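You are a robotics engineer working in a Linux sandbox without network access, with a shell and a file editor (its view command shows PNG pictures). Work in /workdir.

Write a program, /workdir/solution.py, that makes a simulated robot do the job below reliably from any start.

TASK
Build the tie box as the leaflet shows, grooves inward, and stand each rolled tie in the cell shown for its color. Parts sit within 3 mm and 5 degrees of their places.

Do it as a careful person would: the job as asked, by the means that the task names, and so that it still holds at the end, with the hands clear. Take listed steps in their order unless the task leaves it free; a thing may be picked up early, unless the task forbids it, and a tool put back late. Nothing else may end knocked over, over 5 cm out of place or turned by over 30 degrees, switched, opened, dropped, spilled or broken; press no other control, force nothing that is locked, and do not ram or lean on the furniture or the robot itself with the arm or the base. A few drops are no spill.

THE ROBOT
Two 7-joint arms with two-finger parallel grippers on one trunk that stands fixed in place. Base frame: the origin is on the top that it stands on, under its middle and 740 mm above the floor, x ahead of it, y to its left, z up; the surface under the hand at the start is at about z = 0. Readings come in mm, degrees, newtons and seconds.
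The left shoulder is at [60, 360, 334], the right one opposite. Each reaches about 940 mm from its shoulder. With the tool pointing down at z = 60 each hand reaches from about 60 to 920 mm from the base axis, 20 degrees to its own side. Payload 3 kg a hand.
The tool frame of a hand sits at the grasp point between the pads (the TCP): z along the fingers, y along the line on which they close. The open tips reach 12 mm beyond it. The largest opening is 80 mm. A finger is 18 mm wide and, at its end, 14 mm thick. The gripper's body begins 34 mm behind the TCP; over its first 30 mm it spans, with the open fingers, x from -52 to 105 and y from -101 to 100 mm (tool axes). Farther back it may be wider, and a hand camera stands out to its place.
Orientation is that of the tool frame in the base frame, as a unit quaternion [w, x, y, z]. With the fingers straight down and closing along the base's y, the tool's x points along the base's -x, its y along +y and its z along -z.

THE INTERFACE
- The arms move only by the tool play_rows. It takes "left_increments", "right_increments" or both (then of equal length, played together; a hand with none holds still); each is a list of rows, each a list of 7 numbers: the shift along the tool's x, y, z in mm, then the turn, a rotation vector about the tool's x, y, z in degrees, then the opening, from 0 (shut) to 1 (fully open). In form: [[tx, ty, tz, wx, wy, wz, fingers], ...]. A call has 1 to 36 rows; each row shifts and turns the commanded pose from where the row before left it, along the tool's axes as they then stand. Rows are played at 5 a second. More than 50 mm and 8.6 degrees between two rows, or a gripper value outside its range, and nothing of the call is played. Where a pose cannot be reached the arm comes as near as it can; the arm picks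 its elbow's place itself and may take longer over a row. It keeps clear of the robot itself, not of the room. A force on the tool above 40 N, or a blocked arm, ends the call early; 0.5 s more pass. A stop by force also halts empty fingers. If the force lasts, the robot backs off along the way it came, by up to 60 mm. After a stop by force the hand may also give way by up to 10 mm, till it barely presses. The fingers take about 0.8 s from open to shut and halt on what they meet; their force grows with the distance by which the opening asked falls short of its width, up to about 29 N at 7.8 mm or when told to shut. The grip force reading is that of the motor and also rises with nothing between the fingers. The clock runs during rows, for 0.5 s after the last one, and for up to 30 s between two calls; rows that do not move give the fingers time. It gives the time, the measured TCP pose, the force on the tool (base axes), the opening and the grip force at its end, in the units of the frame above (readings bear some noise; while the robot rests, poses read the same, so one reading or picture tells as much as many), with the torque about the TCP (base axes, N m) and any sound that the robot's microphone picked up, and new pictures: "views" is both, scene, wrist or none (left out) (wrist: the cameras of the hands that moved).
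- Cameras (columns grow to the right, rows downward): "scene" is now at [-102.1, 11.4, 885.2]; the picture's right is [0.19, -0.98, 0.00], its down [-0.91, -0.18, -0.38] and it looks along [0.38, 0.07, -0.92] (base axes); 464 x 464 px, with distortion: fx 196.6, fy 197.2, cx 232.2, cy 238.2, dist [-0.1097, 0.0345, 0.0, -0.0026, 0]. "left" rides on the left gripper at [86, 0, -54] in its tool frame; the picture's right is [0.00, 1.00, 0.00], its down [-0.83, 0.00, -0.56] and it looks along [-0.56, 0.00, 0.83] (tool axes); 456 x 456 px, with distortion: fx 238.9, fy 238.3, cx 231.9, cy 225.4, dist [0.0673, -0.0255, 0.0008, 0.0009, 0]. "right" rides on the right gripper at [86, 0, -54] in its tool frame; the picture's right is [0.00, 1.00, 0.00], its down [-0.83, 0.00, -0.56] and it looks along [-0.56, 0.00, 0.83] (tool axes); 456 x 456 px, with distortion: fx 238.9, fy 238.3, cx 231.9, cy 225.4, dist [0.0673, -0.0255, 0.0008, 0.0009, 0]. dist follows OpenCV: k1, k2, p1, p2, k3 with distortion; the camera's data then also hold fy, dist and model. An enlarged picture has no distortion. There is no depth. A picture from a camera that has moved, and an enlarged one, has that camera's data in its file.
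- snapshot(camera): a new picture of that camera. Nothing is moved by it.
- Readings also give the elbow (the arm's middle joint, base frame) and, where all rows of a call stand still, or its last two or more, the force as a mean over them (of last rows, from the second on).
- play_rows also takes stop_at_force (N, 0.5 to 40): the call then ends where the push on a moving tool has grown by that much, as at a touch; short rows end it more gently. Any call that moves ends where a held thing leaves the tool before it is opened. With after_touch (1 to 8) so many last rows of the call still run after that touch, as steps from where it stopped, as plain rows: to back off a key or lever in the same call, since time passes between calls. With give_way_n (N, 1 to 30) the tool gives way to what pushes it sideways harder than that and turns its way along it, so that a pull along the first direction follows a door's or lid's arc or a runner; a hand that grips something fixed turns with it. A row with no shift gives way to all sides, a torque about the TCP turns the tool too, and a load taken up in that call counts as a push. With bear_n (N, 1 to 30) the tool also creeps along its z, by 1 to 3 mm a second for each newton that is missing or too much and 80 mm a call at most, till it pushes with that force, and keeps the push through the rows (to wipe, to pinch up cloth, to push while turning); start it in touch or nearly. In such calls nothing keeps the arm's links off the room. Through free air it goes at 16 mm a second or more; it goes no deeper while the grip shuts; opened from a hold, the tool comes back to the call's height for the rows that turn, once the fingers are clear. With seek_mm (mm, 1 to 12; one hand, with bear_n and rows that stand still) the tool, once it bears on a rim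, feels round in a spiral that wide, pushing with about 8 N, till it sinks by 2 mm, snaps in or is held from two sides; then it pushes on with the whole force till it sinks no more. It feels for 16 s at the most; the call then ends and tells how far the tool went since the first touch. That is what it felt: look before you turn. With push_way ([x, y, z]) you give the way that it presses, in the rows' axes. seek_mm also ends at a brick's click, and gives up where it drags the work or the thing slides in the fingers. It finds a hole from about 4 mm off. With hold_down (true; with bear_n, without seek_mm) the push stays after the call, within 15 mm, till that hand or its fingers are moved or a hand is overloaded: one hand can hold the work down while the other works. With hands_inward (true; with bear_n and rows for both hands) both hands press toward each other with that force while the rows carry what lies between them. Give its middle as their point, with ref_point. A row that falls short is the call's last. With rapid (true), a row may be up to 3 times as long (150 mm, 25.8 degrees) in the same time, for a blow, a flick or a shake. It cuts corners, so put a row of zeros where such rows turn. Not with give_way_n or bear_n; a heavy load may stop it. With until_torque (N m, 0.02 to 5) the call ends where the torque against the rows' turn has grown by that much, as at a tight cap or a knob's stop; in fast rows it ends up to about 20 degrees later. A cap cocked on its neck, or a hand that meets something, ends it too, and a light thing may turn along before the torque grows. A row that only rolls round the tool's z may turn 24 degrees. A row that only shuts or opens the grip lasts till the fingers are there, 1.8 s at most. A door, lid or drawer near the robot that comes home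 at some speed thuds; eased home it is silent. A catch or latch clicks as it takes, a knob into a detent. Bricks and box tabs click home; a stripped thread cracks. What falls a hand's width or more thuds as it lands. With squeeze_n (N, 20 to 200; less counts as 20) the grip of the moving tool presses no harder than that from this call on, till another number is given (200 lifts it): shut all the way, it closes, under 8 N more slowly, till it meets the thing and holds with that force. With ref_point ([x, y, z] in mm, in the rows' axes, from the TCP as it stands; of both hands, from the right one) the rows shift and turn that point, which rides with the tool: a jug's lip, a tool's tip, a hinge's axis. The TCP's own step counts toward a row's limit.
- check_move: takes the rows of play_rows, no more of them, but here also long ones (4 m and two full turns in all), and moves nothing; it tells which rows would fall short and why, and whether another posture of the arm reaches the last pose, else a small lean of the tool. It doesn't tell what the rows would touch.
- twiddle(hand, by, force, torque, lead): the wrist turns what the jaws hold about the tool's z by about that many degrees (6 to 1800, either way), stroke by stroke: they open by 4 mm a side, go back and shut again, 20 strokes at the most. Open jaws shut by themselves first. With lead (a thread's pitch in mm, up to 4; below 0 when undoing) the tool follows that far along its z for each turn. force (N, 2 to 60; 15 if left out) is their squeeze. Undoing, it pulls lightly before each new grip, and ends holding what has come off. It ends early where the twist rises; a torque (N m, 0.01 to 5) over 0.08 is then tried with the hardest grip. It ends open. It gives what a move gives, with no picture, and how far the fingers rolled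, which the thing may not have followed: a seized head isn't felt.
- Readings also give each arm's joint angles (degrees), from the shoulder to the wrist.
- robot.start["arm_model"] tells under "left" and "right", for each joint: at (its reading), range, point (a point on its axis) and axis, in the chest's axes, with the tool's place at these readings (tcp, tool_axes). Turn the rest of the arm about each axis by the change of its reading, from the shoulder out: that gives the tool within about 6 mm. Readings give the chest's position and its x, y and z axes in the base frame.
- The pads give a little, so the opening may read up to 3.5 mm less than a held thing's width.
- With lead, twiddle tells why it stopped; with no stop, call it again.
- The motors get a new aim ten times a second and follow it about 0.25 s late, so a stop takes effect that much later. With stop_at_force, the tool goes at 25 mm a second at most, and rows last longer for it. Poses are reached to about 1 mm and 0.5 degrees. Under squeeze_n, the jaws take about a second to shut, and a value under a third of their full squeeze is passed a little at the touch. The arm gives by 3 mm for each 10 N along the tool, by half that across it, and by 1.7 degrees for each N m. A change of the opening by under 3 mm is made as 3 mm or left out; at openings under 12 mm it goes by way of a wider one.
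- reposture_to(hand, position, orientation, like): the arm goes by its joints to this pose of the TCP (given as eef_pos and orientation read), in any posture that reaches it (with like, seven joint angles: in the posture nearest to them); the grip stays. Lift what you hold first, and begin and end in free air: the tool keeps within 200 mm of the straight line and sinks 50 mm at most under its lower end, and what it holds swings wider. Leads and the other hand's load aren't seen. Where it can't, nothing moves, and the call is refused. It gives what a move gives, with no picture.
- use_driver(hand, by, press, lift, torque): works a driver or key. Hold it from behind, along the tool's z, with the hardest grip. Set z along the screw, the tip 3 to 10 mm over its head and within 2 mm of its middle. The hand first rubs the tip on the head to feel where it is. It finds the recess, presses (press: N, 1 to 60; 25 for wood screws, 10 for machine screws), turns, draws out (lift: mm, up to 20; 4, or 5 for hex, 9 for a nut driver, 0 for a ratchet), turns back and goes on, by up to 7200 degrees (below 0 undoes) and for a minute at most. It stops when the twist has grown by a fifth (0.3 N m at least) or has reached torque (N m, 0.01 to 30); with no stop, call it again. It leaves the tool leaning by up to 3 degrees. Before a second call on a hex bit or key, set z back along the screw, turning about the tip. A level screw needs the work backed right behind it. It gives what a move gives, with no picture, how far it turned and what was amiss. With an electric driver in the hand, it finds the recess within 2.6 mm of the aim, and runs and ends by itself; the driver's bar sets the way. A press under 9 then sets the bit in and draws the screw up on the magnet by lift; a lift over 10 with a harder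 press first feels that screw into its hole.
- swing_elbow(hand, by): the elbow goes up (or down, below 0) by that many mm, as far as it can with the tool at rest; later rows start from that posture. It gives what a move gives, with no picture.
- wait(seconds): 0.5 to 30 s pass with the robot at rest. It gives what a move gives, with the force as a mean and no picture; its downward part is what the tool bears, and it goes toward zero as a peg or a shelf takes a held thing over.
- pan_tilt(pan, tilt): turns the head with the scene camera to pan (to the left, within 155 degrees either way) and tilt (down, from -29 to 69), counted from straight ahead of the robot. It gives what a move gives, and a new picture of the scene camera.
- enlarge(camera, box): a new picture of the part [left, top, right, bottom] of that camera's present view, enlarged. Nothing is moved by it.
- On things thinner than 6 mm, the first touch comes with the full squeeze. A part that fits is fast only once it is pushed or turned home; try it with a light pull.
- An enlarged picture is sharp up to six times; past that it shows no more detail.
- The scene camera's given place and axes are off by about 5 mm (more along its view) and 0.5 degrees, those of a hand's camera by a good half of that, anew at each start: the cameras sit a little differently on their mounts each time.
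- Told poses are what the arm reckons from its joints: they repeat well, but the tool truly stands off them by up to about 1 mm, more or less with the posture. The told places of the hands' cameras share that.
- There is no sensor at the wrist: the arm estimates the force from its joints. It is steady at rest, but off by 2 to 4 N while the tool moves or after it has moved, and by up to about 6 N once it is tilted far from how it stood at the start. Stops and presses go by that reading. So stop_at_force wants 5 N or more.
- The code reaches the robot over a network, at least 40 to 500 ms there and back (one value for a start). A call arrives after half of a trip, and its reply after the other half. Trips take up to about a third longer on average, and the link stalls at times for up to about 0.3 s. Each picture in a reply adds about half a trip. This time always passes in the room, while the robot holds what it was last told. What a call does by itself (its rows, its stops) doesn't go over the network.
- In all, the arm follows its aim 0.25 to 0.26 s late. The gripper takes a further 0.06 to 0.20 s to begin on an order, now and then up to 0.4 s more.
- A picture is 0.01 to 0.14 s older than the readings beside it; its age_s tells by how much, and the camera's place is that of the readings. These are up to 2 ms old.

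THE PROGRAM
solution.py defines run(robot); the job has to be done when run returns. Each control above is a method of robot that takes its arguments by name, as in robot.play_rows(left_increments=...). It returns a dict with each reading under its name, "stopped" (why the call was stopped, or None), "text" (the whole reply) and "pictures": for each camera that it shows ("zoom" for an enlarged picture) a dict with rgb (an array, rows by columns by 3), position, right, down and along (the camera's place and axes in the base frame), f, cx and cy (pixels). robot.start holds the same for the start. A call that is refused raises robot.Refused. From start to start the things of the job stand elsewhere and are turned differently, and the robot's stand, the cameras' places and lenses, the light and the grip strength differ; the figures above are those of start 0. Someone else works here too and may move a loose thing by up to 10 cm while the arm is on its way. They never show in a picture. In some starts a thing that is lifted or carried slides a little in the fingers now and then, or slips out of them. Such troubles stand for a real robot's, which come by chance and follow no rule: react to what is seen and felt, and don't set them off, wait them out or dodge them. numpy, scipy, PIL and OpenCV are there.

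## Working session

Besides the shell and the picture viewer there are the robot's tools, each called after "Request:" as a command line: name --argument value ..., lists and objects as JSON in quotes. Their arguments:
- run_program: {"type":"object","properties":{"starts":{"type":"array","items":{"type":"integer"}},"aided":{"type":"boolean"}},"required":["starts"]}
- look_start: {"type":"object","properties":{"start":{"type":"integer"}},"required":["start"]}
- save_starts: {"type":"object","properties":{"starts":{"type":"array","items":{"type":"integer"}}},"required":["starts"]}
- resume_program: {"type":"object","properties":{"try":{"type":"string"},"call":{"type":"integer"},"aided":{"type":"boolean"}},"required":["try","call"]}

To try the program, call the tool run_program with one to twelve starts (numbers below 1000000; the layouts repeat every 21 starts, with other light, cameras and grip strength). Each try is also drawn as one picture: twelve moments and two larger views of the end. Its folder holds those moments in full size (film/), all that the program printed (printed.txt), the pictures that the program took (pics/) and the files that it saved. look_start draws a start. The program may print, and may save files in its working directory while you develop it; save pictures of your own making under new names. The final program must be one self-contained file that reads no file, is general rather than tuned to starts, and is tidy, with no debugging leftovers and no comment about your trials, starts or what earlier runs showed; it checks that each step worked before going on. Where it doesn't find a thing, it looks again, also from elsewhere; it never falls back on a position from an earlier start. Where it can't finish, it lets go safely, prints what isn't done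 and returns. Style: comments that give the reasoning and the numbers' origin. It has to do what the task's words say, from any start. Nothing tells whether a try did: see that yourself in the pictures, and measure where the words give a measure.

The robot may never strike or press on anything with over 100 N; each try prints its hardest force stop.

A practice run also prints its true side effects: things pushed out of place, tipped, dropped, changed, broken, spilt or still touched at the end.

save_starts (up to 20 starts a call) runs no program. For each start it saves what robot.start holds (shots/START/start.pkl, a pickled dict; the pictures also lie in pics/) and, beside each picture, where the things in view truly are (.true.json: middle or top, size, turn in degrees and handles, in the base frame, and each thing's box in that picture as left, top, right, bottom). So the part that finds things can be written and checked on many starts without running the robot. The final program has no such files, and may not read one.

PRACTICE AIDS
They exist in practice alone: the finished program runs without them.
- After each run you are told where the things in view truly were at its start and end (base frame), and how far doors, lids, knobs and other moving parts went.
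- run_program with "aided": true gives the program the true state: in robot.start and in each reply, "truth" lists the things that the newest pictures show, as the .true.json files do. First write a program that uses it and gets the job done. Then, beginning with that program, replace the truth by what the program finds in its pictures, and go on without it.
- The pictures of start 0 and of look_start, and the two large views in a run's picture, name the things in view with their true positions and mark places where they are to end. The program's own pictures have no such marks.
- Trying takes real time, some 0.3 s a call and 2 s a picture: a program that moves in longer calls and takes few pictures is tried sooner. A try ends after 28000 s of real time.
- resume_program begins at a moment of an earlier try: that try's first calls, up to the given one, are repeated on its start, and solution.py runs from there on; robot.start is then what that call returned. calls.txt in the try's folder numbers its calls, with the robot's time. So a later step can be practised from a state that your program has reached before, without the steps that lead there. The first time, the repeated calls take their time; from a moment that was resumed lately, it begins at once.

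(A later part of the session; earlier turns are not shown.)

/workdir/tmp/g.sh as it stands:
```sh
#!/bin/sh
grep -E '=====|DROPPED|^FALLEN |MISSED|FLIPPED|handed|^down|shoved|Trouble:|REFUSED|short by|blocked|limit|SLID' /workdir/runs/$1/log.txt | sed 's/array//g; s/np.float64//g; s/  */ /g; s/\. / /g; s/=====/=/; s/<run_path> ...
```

Request:
run_program --starts '[42,43,45,47,48,50,52,53,54,55,57,60]'

```text
start 42: the program ran to its end; ended at 953 s after 682 calls; force stops 0; side effects: none; picture: runs/034_start42/film.png
truly, at the start (base frame, mm): tie box base middle [250.0, 160.0, 16.0], turned -88.0 degrees; corner post middle [451.0, -249.0, 30.0], turned 171.0 degrees; corner post middle [42.0, 163.0, 30.0], turned -38.0 degrees; corner post middle [506.0, -265.0, 30.0], turned 143.0 degrees; corner post middle [431.0, -12.0, 30.0], turned 69.0 degrees; long wall middle [268.0, 572.0, 33.0], turned 24.0 degrees; long wall middle [283.0, 539.0, 33.0], turned 24.0 degrees; long divider middle [298.0, 506.0, 31.0], turned 24.0 degrees; short wall middle [312.0, 474.0, 33.0], turned 24.0 degrees; short wall middle [327.0, 441.0, 33.0], turned 24.0 degrees; cross divider middle [342.0, 408.0, 31.0], turned 24.0 degrees; cross divider middle [357.0, 375.0, 31.0], turned 24.0 degrees; red silk tie middle [372.0, -37.0, 38.0], turned -178.0 degrees; blue silk tie middle [214.0, -342.0, 38.0], turned 130.0 degrees; yellow silk tie middle [200.0, -96.0, 38.0], turned 9.0 degrees; green silk tie middle [351.0, -130.0, 38.0], turned 119.0 degrees
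truly, at the end (base frame, mm): tie box base middle [274.0, 128.0, 16.0], turned -87.0 degrees; corner post middle [207.0, 15.0, 48.0], turned 5.0 degrees; corner post middle [195.0, 232.0, 48.0], turned -89.0 degrees; corner post middle [353.0, 23.0, 48.0], turned 93.0 degrees; corner post middle [341.0, 240.0, 48.0], turned -174.0 degrees; long wall middle [200.0, 123.0, 43.0], turned -87.0 degrees; long wall middle [347.0, 131.0, 43.0], turned 93.0 degrees; long divider middle [273.0, 127.0, 41.0], turned -87.0 degrees; short wall middle [267.0, 235.0, 43.0], turned -177.0 degrees; short wall middle [279.0, 19.0, 43.0], turned 3.0 degrees; cross divider middle [275.0, 91.0, 41.0], turned 3.0 degrees; cross divider middle [270.0, 162.0, 41.0], turned 3.0 degrees; red silk tie middle [234.0, 196.0, 56.0], turned -160.0 degrees; blue silk tie middle [237.0, 125.0, 56.0], turned -32.0 degrees; yellow silk tie middle [242.0, 55.0, 56.0], turned -48.0 degrees; green silk tie middle [304.0, 199.0, 56.0], turned -28.0 degrees
The box is built and each tie stands in its cell.

start 43: the program ran to its end; ended at 1489 s after 877 calls; force stops 0; side effects: none; picture: runs/034_start43/film.png
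truly, at the start (base frame, mm): tie box base middle [248.0, 124.0, 16.0], turned -113.0 degrees; corner post middle [271.0, -78.0, 30.0], turned -92.0 degrees; corner post middle [399.0, -108.0, 30.0], turned -172.0 degrees; corner post middle [94.0, -98.0, 30.0], turned 119.0 degrees; corner post middle [231.0, -146.0, 30.0], turned -16.0 degrees; long wall middle [276.0, 550.0, 33.0], turned -9.0 degrees; long wall middle [271.0, 515.0, 33.0], turned -9.0 degrees; long divider middle [265.0, 479.0, 31.0], turned -9.0 degrees; short wall middle [259.0, 444.0, 33.0], turned -9.0 degrees; short wall middle [254.0, 408.0, 33.0], turned -9.0 degrees; cross divider middle [248.0, 372.0, 31.0], turned -9.0 degrees; cross divider middle [242.0, 337.0, 31.0], turned -9.0 degrees; red silk tie middle [515.0, -304.0, 38.0], turned -62.0 degrees; blue silk tie middle [261.0, -331.0, 38.0], turned -110.0 degrees; yellow silk tie middle [415.0, -275.0, 38.0], turned 18.0 degrees; green silk tie middle [444.0, -43.0, 38.0], turned -171.0 degrees
truly, at the end (base frame, mm): tie box base middle [282.0, 144.0, 16.0], turned -113.0 degrees; corner post middle [257.0, 273.0, 48.0], turned -114.0 degrees; corner post middle [172.0, 73.0, 48.0], turned -23.0 degrees; corner post middle [392.0, 215.0, 48.0], turned 157.0 degrees; corner post middle [306.0, 16.0, 48.0], turned 68.0 degrees; long wall middle [214.0, 174.0, 43.0], turned -113.0 degrees; long wall middle [349.0, 116.0, 43.0], turned 67.0 degrees; long divider middle [282.0, 145.0, 41.0], turned -113.0 degrees; short wall middle [325.0, 244.0, 43.0], turned 157.0 degrees; short wall middle [239.0, 45.0, 43.0], turned -23.0 degrees; cross divider middle [268.0, 112.0, 41.0], turned 157.0 degrees; cross divider middle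 [296.0, 178.0, 41.0], turned -23.0 degrees; red silk tie middle [277.0, 223.0, 56.0], turned 34.0 degrees; blue silk tie middle [249.0, 159.0, 56.0], turned 151.0 degrees; yellow silk tie middle [221.0, 93.0, 56.0], turned 67.0 degrees; green silk tie middle [343.0, 197.0, 56.0], turned 76.0 degrees
the right arm was stopped: stopped (right hand): the held thing left the tool; the commanded pose is now the measured one; looking again
the left arm cannot go there: it falls short; looking again
the left arm cannot go there: no way is free; looking again
the right arm was stopped: stopped in row 3 (right hand): the held thing left the tool; the commanded pose is now the measured one; looking again
The box is built and each tie stands in its cell.

start 45: the program did not end by itself; ended at 28822 s after 17231 calls; force stops 0; side effects: none; picture: runs/034_start45/film.png
truly, at the start (base frame, mm): tie box base middle [301.0, 207.0, 16.0], turned -93.0 degrees; corner post middle [436.0, -73.0, 30.0], turned -50.0 degrees; corner post middle [442.0, 67.0, 30.0], turned 140.0 degrees; corner post middle [410.0, -194.0, 30.0], turned 65.0 degrees; corner post middle [45.0, -80.0, 30.0], turned -57.0 degrees; long wall middle [201.0, 629.0, 33.0], turned 21.0 degrees; long wall middle [214.0, 596.0, 33.0], turned 21.0 degrees; long divider middle [226.0, 562.0, 31.0], turned 21.0 degrees; short wall middle [239.0, 528.0, 33.0], turned 21.0 degrees; short wall middle [252.0, 494.0, 33.0], turned 21.0 degrees; cross divider middle [264.0, 461.0, 31.0], turned 21.0 degrees; cross divider middle [277.0, 427.0, 31.0], turned 21.0 degrees; red silk tie middle [267.0, -266.0, 38.0], turned -169.0 degrees; blue silk tie middle [113.0, 238.0, 38.0],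 turned 173.0 degrees; yellow silk tie middle [508.0, -152.0, 38.0], turned -142.0 degrees; green silk tie middle [137.0, -31.0, 38.0], turned 176.0 degrees
truly, at the end (base frame, mm): tie box base middle [340.0, 227.0, 16.0], turned -94.0 degrees; corner post middle [273.0, 340.0, 48.0], turned -94.0 degrees; corner post middle [260.0, 124.0, 48.0], turned -2.0 degrees; corner post middle [419.0, 332.0, 48.0], turned 176.0 degrees; corner post middle [406.0, 115.0, 48.0], turned 88.0 degrees; long wall middle [266.0, 233.0, 43.0], turned -94.0 degrees; long wall middle [412.0, 224.0, 43.0], turned 87.0 degrees; long divider middle [226.0, 562.0, 31.0], turned 21.0 degrees; short wall middle [239.0, 528.0, 33.0], turned 21.0 degrees; short wall middle [255.0, 496.0, 33.0], turned 20.0 degrees; cross divider middle [264.0, 461.0, 31.0], turned 21.0 degrees; cross divider middle [277.0, 427.0, 31.0], turned 21.0 degrees; red silk tie middle [267.0, -266.0, 38.0], turned -169.0 degrees; blue silk tie middle [113.0, 238.0, 38.0], turned 173.0 degrees; yellow silk tie middle [508.0, -152.0, 38.0], turned -142.0 degrees; green silk tie middle [137.0, -31.0, 38.0], turned 176.0 degrees
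the long wall does not go home; looking again
the left arm was stopped: stopped in row 4 (left hand): the held thing left the tool; the commanded pose is now the measured one; looking again
the left arm was stopped: stopped in row 4 (left hand): the held thing left the tool; the commanded pose is now the measured one; looking again

start 47: the program ran to its end; ended at 962 s after 712 calls; force stops 0; side effects: none; picture: runs/034_start47/film.png
truly, at the start (base frame, mm): tie box base middle [280.0, -91.0, 16.0], turned 88.0 degrees; corner post middle [358.0, -259.0, 30.0], turned -169.0 degrees; corner post middle [372.0, -596.0, 30.0], turned 54.0 degrees; corner post middle [197.0, -294.0, 30.0], turned 174.0 degrees; long wall middle [363.0, 317.0, 33.0], turned 1.0 degrees; long wall middle [363.0, 281.0, 33.0], turned 1.0 degrees; long divider middle [364.0, 245.0, 31.0], turned 1.0 degrees; short wall middle [364.0, 209.0, 33.0], turned 1.0 degrees; short wall middle [364.0, 173.0, 33.0], turned 1.0 degrees; cross divider middle [365.0, 137.0, 31.0], turned 1.0 degrees; cross divider middle [365.0, 101.0, 31.0], turned 1.0 degrees; red silk tie middle [338.0, -430.0, 38.0], turned 62.0 degrees; blue silk tie middle [310.0, -527.0, 38.0], turned 180.0 degrees; green silk tie middle [514.0, -392.0, 38.0], turned -153.0 degrees; purple silk tie middle [32.0, -196.0, 38.0], turned -142.0 degrees; leaflet middle [605.0, -118.0, 133.0], turned -93.0 degrees
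truly, at the end (base frame, mm): tie box base middle [279.0, -90.0, 16.0], turned 87.0 degrees; corner post middle [201.0, -196.0, 48.0], turned -2.0 degrees; corner post middle [212.0, 21.0, 48.0], turned -93.0 degrees; corner post middle [347.0, -202.0, 48.0], turned 88.0 degrees; corner post middle [358.0, 15.0, 48.0], turned 177.0 degrees; long wall middle [206.0, -86.0, 43.0], turned -93.0 degrees; long wall middle [353.0, -93.0, 43.0], turned 87.0 degrees; long divider middle [280.0, -90.0, 41.0], turned 87.0 degrees; short wall middle [286.0, 18.0, 43.0], turned 178.0 degrees; short wall middle [273.0, -199.0, 43.0], turned -3.0 degrees; cross divider middle [282.0, -54.0, 41.0], turned 177.0 degrees; cross divider middle [278.0, -126.0, 41.0], turned -3.0 degrees; red silk tie middle [312.0, -163.0, 56.0], turned 59.0 degrees; blue silk tie middle [314.0, -92.0, 56.0], turned -164.0 degrees; yellow silk tie middle [317.0, -20.0, 56.0], turned -77.0 degrees; green silk tie middle [241.0, -159.0, 56.0], turned -20.0 degrees
the right arm was stopped: stopped (right hand): the held thing left the tool; the commanded pose is now the measured one; looking again
The box is built and each tie stands in its cell.

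start 48: the program ran to its end; ended at 936 s after 658 calls; force stops 0; side effects: none; picture: runs/034_start48/film.png
truly, at the start (base frame, mm): tie box base middle [304.0, 212.0, 16.0], turned -87.0 degrees; corner post middle [211.0, -11.0, 30.0], turned 21.0 degrees; corner post middle [340.0, -160.0, 30.0], turned -55.0 degrees; corner post middle [523.0, -200.0, 30.0], turned -52.0 degrees; corner post middle [175.0, 145.0, 30.0], turned 31.0 degrees; long wall middle [253.0, 629.0, 33.0], turned 8.0 degrees; long wall middle [259.0, 594.0, 33.0], turned 8.0 degrees; long divider middle [264.0, 558.0, 31.0], turned 8.0 degrees; short wall middle [269.0, 523.0, 33.0], turned 8.0 degrees; short wall middle [274.0, 487.0, 33.0], turned 8.0 degrees; cross divider middle [280.0, 451.0, 31.0], turned 8.0 degrees; cross divider middle [285.0, 416.0, 31.0], turned 8.0 degrees; red silk tie middle [233.0, -163.0, 38.0], turned -165.0 degrees; blue silk tie middle [55.0, 205.0, 38.0], turned -150.0 degrees; yellow silk tie middle [195.0, -293.0, 38.0], turned 56.0 degrees; green silk tie middle [65.0, -122.0, 38.0], turned 121.0 degrees
truly, at the end (base frame, mm): tie box base middle [339.0, 192.0, 16.0], turned -85.0 degrees; corner post middle [275.0, 78.0, 48.0], turned 5.0 degrees; corner post middle [403.0, 306.0, 48.0], turned -174.0 degrees; corner post middle [258.0, 294.0, 48.0], turned -85.0 degrees; corner post middle [421.0, 89.0, 48.0], turned 94.0 degrees; long wall middle [413.0, 197.0, 43.0], turned 95.0 degrees; long wall middle [266.0, 185.0, 43.0], turned -86.0 degrees; long divider middle [339.0, 191.0, 41.0], turned -86.0 degrees; short wall middle [348.0, 83.0, 43.0], turned 5.0 degrees; short wall middle [331.0,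 300.0, 43.0], turned -176.0 degrees; cross divider middle [337.0, 226.0, 41.0], turned 5.0 degrees; cross divider middle [341.0, 156.0, 41.0], turned 5.0 degrees; red silk tie middle [298.0, 260.0, 56.0], turned 109.0 degrees; blue silk tie middle [304.0, 188.0, 56.0], turned -101.0 degrees; yellow silk tie middle [309.0, 118.0, 56.0], turned -89.0 degrees; green silk tie middle [368.0, 265.0, 56.0], turned 172.0 degrees
The box is built and each tie stands in its cell.

start 50: the program ran to its end; ended at 1032 s after 711 calls; force stops 0; side effects: none; picture: runs/034_start50/film.png
truly, at the start (base frame, mm): tie box base middle [269.0, 156.0, 16.0], turned 175.0 degrees; corner post middle [433.0, -232.0, 30.0], turned -118.0 degrees; corner post middle [297.0, -1.0, 30.0], turned 159.0 degrees; corner post middle [119.0, 22.0, 30.0], turned 17.0 degrees; corner post middle [288.0, -392.0, 30.0], turned 43.0 degrees; long wall middle [424.0, 529.0, 33.0], turned -20.0 degrees; long wall middle [412.0, 495.0, 33.0], turned -20.0 degrees; long divider middle [400.0, 461.0, 31.0], turned -20.0 degrees; short wall middle [387.0, 427.0, 33.0], turned -20.0 degrees; short wall middle [375.0, 393.0, 33.0], turned -20.0 degrees; cross divider middle [363.0, 359.0, 31.0], turned -20.0 degrees; cross divider middle [351.0, 325.0, 31.0], turned -20.0 degrees; red silk tie middle [198.0, 6.0, 38.0], turned -172.0 degrees; blue silk tie middle [280.0, -144.0, 38.0], turned -106.0 degrees; yellow silk tie middle [498.0, -324.0, 38.0], turned 97.0 degrees; green silk tie middle [48.0, -224.0, 38.0], turned 170.0 degrees
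truly, at the end (base frame, mm): tie box base middle [305.0, 135.0, 16.0], turned 176.0 degrees; corner post middle [191.0, 71.0, 48.0], turned -5.0 degrees; corner post middle [202.0, 216.0, 48.0], turned -94.0 degrees; corner post middle [418.0, 199.0, 48.0], turned 173.0 degrees; corner post middle [407.0, 54.0, 48.0], turned 86.0 degrees; long wall middle [299.0, 62.0, 43.0], turned -4.0 degrees; long wall middle [310.0, 208.0, 43.0], turned 176.0 degrees; long divider middle [304.0, 135.0, 41.0], turned -4.0 degrees; short wall middle [197.0, 143.0, 43.0], turned -94.0 degrees; short wall middle [413.0, 127.0, 43.0], turned 86.0 degrees; cross divider middle [340.0, 133.0, 41.0], turned -94.0 degrees; cross divider middle [269.0, 138.0, 41.0], turned 86.0 degrees; red silk tie middle [378.0, 165.0, 56.0], turned -71.0 degrees; blue silk tie middle [308.0, 170.0, 56.0], turned -125.0 degrees; yellow silk tie middle [237.0, 176.0, 56.0], turned 63.0 degrees; green silk tie middle [371.0, 95.0, 56.0], turned -135.0 degrees
the left arm cannot go there: it falls short; looking again
the left arm cannot go there: it falls short; looking again
The box is built and each tie stands in its cell.

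start 52: the program ran to its end; ended at 878 s after 681 calls; force stops 0; side effects: none; picture: runs/034_start52/film.png
truly, at the start (base frame, mm): tie box base middle [270.0, 206.0, 16.0], turned -97.0 degrees; corner post middle [256.0, -5.0, 30.0], turned 164.0 degrees; corner post middle [438.0, -53.0, 30.0], turned 95.0 degrees; corner post middle [86.0, 183.0, 30.0], turned -39.0 degrees; corner post middle [222.0, -165.0, 30.0], turned 162.0 degrees; long wall middle [419.0, 611.0, 33.0], turned -14.0 degrees; long wall middle [411.0, 576.0, 33.0], turned -14.0 degrees; long divider middle [402.0, 541.0, 31.0], turned -14.0 degrees; short wall middle [393.0, 506.0, 33.0], turned -14.0 degrees; short wall middle [384.0, 471.0, 33.0], turned -14.0 degrees; cross divider middle [375.0, 436.0, 31.0], turned -14.0 degrees; cross divider middle [366.0, 401.0, 31.0], turned -14.0 degrees; red silk tie middle [212.0, -276.0, 38.0], turned -179.0 degrees; blue silk tie middle [144.0, 1.0, 38.0], turned 104.0 degrees; yellow silk tie middle [349.0, -314.0, 38.0], turned 135.0 degrees; green silk tie middle [300.0, -211.0, 38.0], turned 54.0 degrees
truly, at the end (base frame, mm): tie box base middle [301.0, 179.0, 16.0], turned -96.0 degrees; corner post middle [386.0, 279.0, 48.0], turned 175.0 degrees; corner post middle [241.0, 295.0, 48.0], turned -96.0 degrees; corner post middle [217.0, 79.0, 48.0], turned -6.0 degrees; corner post middle [362.0, 63.0, 48.0], turned 83.0 degrees; long wall middle [374.0, 171.0, 43.0], turned 83.0 degrees; long wall middle [228.0, 188.0, 43.0], turned -96.0 degrees; long divider middle [302.0, 179.0, 41.0], turned -96.0 degrees; short wall middle [313.0, 287.0, 43.0], turned 174.0 degrees; short wall middle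 [290.0, 72.0, 43.0], turned -6.0 degrees; cross divider middle [305.0, 215.0, 41.0], turned -6.0 degrees; cross divider middle [297.0, 144.0, 41.0], turned -6.0 degrees; red silk tie middle [273.0, 254.0, 56.0], turned 55.0 degrees; blue silk tie middle [265.0, 184.0, 56.0], turned -82.0 degrees; yellow silk tie middle [257.0, 112.0, 56.0], turned 159.0 degrees; green silk tie middle [344.0, 246.0, 56.0], turned 78.0 degrees
The box is built and each tie stands in its cell.

start 53: the program ran to its end; ended at 818 s after 616 calls; force stops 0; side effects: none; picture: runs/034_start53/film.png
truly, at the start (base frame, mm): tie box base middle [296.0, 228.0, 16.0], turned -7.0 degrees; corner post middle [443.0, 0.0, 30.0], turned 79.0 degrees; corner post middle [126.0, 102.0, 30.0], turned -77.0 degrees; corner post middle [188.0, 34.0, 30.0], turned -146.0 degrees; long wall middle [312.0, 594.0, 33.0], turned -2.0 degrees; long wall middle [311.0, 558.0, 33.0], turned -2.0 degrees; long divider middle [310.0, 522.0, 31.0], turned -2.0 degrees; short wall middle [309.0, 486.0, 33.0], turned -2.0 degrees; short wall middle [308.0, 450.0, 33.0], turned -2.0 degrees; cross divider middle [306.0, 414.0, 31.0], turned -2.0 degrees; cross divider middle [305.0, 378.0, 31.0], turned -2.0 degrees; red silk tie middle [348.0, 32.0, 38.0], turned 157.0 degrees; blue silk tie middle [101.0, -191.0, 38.0], turned -11.0 degrees; yellow silk tie middle [277.0, -178.0, 38.0], turned -12.0 degrees; green silk tie middle [232.0, -308.0, 38.0], turned -43.0 degrees; purple silk tie middle [212.0, -42.0, 38.0], turned 98.0 degrees
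truly, at the end (base frame, mm): tie box base middle [332.0, 209.0, 16.0], turned -6.0 degrees; corner post middle [448.0, 270.0, 48.0], turned 174.0 degrees; corner post middle [232.0, 293.0, 48.0], turned -96.0 degrees; corner post middle [216.0, 148.0, 48.0], turned -6.0 degrees; corner post middle [432.0, 125.0, 48.0], turned 85.0 degrees; long wall middle [340.0, 282.0, 43.0], turned 174.0 degrees; long wall middle [324.0, 136.0, 43.0], turned -6.0 degrees; long divider middle [332.0, 209.0, 41.0], turned -6.0 degrees; short wall middle [224.0, 221.0, 43.0], turned -96.0 degrees; short wall middle [440.0, 198.0, 43.0], turned 84.0 degrees; cross divider middle [367.0, 205.0, 41.0], turned -96.0 degrees; cross divider middle [296.0, 213.0, 41.0], turned -96.0 degrees; red silk tie middle [257.0, 182.0, 56.0], turned 16.0 degrees; blue silk tie middle [328.0, 173.0, 56.0], turned -123.0 degrees; yellow silk tie middle [399.0, 166.0, 56.0], turned 11.0 degrees; green silk tie middle [265.0, 253.0, 56.0], turned -125.0 degrees
The box is built and each tie stands in its cell.

start 54: the program ran to its end; ended at 1012 s after 636 calls; force stops 0; side effects: none; picture: runs/034_start54/film.png
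truly, at the start (base frame, mm): tie box base middle [234.0, 97.0, 16.0], turned -65.0 degrees; corner post middle [224.0, -184.0, 30.0], turned 23.0 degrees; corner post middle [430.0, -36.0, 30.0], turned 3.0 degrees; corner post middle [181.0, -120.0, 30.0], turned -56.0 degrees; corner post middle [78.0, -168.0, 30.0], turned 36.0 degrees; long wall middle [369.0, 515.0, 33.0], turned -30.0 degrees; long wall middle [351.0, 484.0, 33.0], turned -30.0 degrees; long divider middle [334.0, 453.0, 31.0], turned -30.0 degrees; short wall middle [316.0, 421.0, 33.0], turned -30.0 degrees; short wall middle [298.0, 390.0, 33.0], turned -30.0 degrees; cross divider middle [280.0, 359.0, 31.0], turned -30.0 degrees; cross divider middle [262.0, 328.0, 31.0], turned -30.0 degrees; red silk tie middle [373.0, -199.0, 38.0], turned 81.0 degrees; blue silk tie middle [247.0, -109.0, 38.0], turned 165.0 degrees; yellow silk tie middle [416.0, -319.0, 38.0], turned -160.0 degrees; green silk tie middle [119.0, -232.0, 38.0], turned -2.0 degrees
truly, at the end (base frame, mm): tie box base middle [235.0, 95.0, 16.0], turned -66.0 degrees; corner post middle [213.0, -34.0, 48.0], turned 24.0 degrees; corner post middle [123.0, 163.0, 48.0], turned -67.0 degrees; corner post middle [256.0, 225.0, 48.0], turned -155.0 degrees; corner post middle [346.0, 26.0, 48.0], turned 112.0 degrees; long wall middle [301.0, 126.0, 43.0], turned 115.0 degrees; long wall middle [168.0, 64.0, 43.0], turned -66.0 degrees; long divider middle [234.0, 94.0, 41.0], turned -66.0 degrees; short wall middle [189.0, 194.0, 43.0], turned -155.0 degrees; short wall middle [279.0, -4.0, 43.0], turned 25.0 degrees; cross divider middle [249.0, 62.0, 41.0], turned -155.0 degrees; cross divider middle [220.0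, 127.0, 41.0], turned 26.0 degrees; red silk tie middle [174.0, 145.0, 56.0], turned 31.0 degrees; blue silk tie middle [202.0, 80.0, 56.0], turned -156.0 degrees; yellow silk tie middle [232.0, 15.0, 56.0], turned -46.0 degrees; green silk tie middle [237.0, 175.0, 56.0], turned -37.0 degrees
The box is built and each tie stands in its cell.

start 55: the program ran to its end; ended at 1285 s after 810 calls; force stops 0; side effects: none; picture: runs/034_start55/film.png
truly, at the start (base frame, mm): tie box base middle [274.0, 122.0, 16.0], turned -92.0 degrees; corner post middle [19.0, -138.0, 30.0], turned -123.0 degrees; corner post middle [375.0, -275.0, 30.0], turned -170.0 degrees; corner post middle [228.0, -284.0, 30.0], turned -48.0 degrees; corner post middle [369.0, -346.0, 30.0], turned -130.0 degrees; long wall middle [318.0, 503.0, 33.0], turned -23.0 degrees; long wall middle [305.0, 469.0, 33.0], turned -23.0 degrees; long divider middle [291.0, 436.0, 31.0], turned -23.0 degrees; short wall middle [277.0, 403.0, 33.0], turned -23.0 degrees; short wall middle [263.0, 370.0, 33.0], turned -23.0 degrees; cross divider middle [249.0, 337.0, 31.0], turned -23.0 degrees; cross divider middle [235.0, 303.0, 31.0], turned -23.0 degrees; red silk tie middle [491.0, -210.0, 38.0], turned -175.0 degrees; blue silk tie middle [299.0, -93.0, 38.0], turned 140.0 degrees; yellow silk tie middle [174.0, -152.0, 38.0], turned 73.0 degrees; green silk tie middle [45.0, 107.0, 38.0], turned 104.0 degrees
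truly, at the end (base frame, mm): tie box base middle [289.0, 97.0, 16.0], turned -92.0 degrees; corner post middle [365.0, 204.0, 48.0], turned 178.0 degrees; corner post middle [358.0, -13.0, 48.0], turned 89.0 degrees; corner post middle [212.0, -9.0, 48.0], turned -1.0 degrees; corner post middle [218.0, 208.0, 48.0], turned -92.0 degrees; long wall middle [215.0, 100.0, 43.0], turned -92.0 degrees; long wall middle [362.0, 95.0, 43.0], turned 88.0 degrees; long divider middle [288.0, 97.0, 41.0], turned -92.0 degrees; short wall middle [291.0, 206.0, 43.0], turned -2.0 degrees; short wall middle [285.0, -11.0, 43.0], turned -2.0 degrees; cross divider middle [289.0, 133.0, 41.0], turned -2.0 degrees; cross divider middle [287.0, 62.0, 41.0], turned -2.0 degrees; red silk tie middle [253.0, 170.0, 56.0], turned 154.0 degrees; blue silk tie middle [252.0, 98.0, 56.0], turned 3.0 degrees; yellow silk tie middle [250.0, 27.0, 56.0], turned -18.0 degrees; green silk tie middle [325.0, 168.0, 56.0], turned 102.0 degrees
the left arm was stopped: stopped (left hand): the held thing left the tool; the commanded pose is now the measured one; looking again
the left arm was stopped: stopped in row 4 (left hand): the held thing left the tool; the commanded pose is now the measured one; looking again
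the left arm cannot go there: it falls short; looking again
The box is built and each tie stands in its cell.

start 57: the program ran to its end; ended at 898 s after 645 calls; force stops 0; side effects: none; picture: runs/034_start57/film.png
truly, at the start (base frame, mm): tie box base middle [290.0, 200.0, 16.0], turned -90.0 degrees; corner post middle [421.0, 14.0, 30.0], turned 43.0 degrees; corner post middle [439.0, 178.0, 30.0], turned 24.0 degrees; corner post middle [124.0, -98.0, 30.0], turned 60.0 degrees; corner post middle [116.0, 73.0, 30.0], turned 114.0 degrees; long wall middle [302.0, 608.0, 33.0], turned -27.0 degrees; long wall middle [286.0, 575.0, 33.0], turned -27.0 degrees; long divider middle [270.0, 543.0, 31.0], turned -27.0 degrees; short wall middle [254.0, 511.0, 33.0], turned -27.0 degrees; short wall middle [238.0, 479.0, 33.0], turned -27.0 degrees; red silk tie middle [316.0, -3.0, 38.0], turned 44.0 degrees; blue silk tie middle [464.0, -198.0, 38.0], turned 4.0 degrees; yellow silk tie middle [209.0, -116.0, 38.0], turned 6.0 degrees; green silk tie middle [216.0, -2.0, 38.0], turned 17.0 degrees; purple silk tie middle [354.0, -102.0, 38.0], turned 76.0 degrees; white silk tie middle [113.0, 141.0, 38.0], turned 100.0 degrees
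truly, at the end (base frame, mm): tie box base middle [321.0, 173.0, 16.0], turned -90.0 degrees; corner post middle [248.0, 282.0, 48.0], turned -90.0 degrees; corner post middle [394.0, 281.0, 48.0], turned -180.0 degrees; corner post middle [393.0, 64.0, 48.0], turned 89.0 degrees; corner post middle [247.0, 64.0, 48.0], turned 0.0 degrees; long wall middle [394.0, 172.0, 43.0], turned 90.0 degrees; long wall middle [247.0, 173.0, 43.0], turned -90.0 degrees; long divider middle [322.0, 173.0, 41.0], turned -90.0 degrees; short wall middle [322.0, 282.0, 43.0], turned 179.0 degrees; short wall middle [321.0, 64.0, 43.0], turned 0.0 degrees; cross divider middle [322.0, 137.0, 41.0], turned 0.0 degrees; cross divider middle [322.0, 208.0, 41.0], turned 0.0 degrees; red silk tie middle [285.0, 244.0, 56.0], turned 163.0 degrees; blue silk tie middle [285.0, 174.0, 56.0], turned -71.0 degrees; yellow silk tie middle [286.0, 102.0, 56.0], turned 35.0 degrees; green silk tie middle [358.0, 244.0, 56.0], turned 122.0 degrees
The box is built and each tie stands in its cell.

start 60: the program ran to its end; ended at 1000 s after 716 calls; force stops 0; side effects: none; picture: runs/034_start60/film.png
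truly, at the start (base frame, mm): tie box base middle [319.0, 204.0, 16.0], turned -99.0 degrees; corner post middle [315.0, -49.0, 30.0], turned 90.0 degrees; corner post middle [416.0, -280.0, 30.0], turned 66.0 degrees; corner post middle [173.0, 145.0, 30.0], turned -100.0 degrees; corner post middle [164.0, -240.0, 30.0], turned -146.0 degrees; long wall middle [317.0, 603.0, 33.0], turned -22.0 degrees; long wall middle [303.0, 570.0, 33.0], turned -22.0 degrees; long divider middle [290.0, 537.0, 31.0], turned -22.0 degrees; short wall middle [276.0, 503.0, 33.0], turned -22.0 degrees; short wall middle [262.0, 470.0, 33.0], turned -22.0 degrees; cross divider middle [249.0, 437.0, 31.0], turned -22.0 degrees; cross divider middle [235.0, 404.0, 31.0], turned -22.0 degrees; red silk tie middle [232.0, -33.0, 38.0], turned -37.0 degrees; blue silk tie middle [396.0, -24.0, 38.0], turned -131.0 degrees; yellow silk tie middle [498.0, -247.0, 38.0], turned -180.0 degrees; green silk tie middle [399.0, -195.0, 38.0], turned 161.0 degrees
truly, at the end (base frame, mm): tie box base middle [305.0, 181.0, 16.0], turned -99.0 degrees; corner post middle [216.0, 85.0, 48.0], turned -9.0 degrees; corner post middle [394.0, 276.0, 48.0], turned 172.0 degrees; corner post middle [249.0, 299.0, 48.0], turned -98.0 degrees; corner post middle [360.0, 62.0, 48.0], turned 81.0 degrees; long wall middle [377.0, 169.0, 43.0], turned 81.0 degrees; long wall middle [232.0, 191.0, 43.0], turned -99.0 degrees; long divider middle [305.0, 180.0, 41.0], turned -99.0 degrees; short wall middle [322.0, 288.0, 43.0], turned 171.0 degrees; short wall middle [288.0, 73.0, 43.0], turned -9.0 degrees; cross divider middle [310.0, 215.0, 41.0], turned -9.0 degrees; cross divider middle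 [299.0, 145.0, 41.0], turned -9.0 degrees; red silk tie middle [280.0, 255.0, 56.0], turned -165.0 degrees; blue silk tie middle [269.0, 186.0, 56.0], turned 25.0 degrees; yellow silk tie middle [258.0, 115.0, 56.0], turned -84.0 degrees; green silk tie middle [351.0, 245.0, 56.0], turned -28.0 degrees
the left arm cannot go there: stopped in row 3 (left hand): the arm was blocked (arm near the robot's body); the commanded pose is now the measured one; looking again
The box is built and each tie stands in its cell.
```

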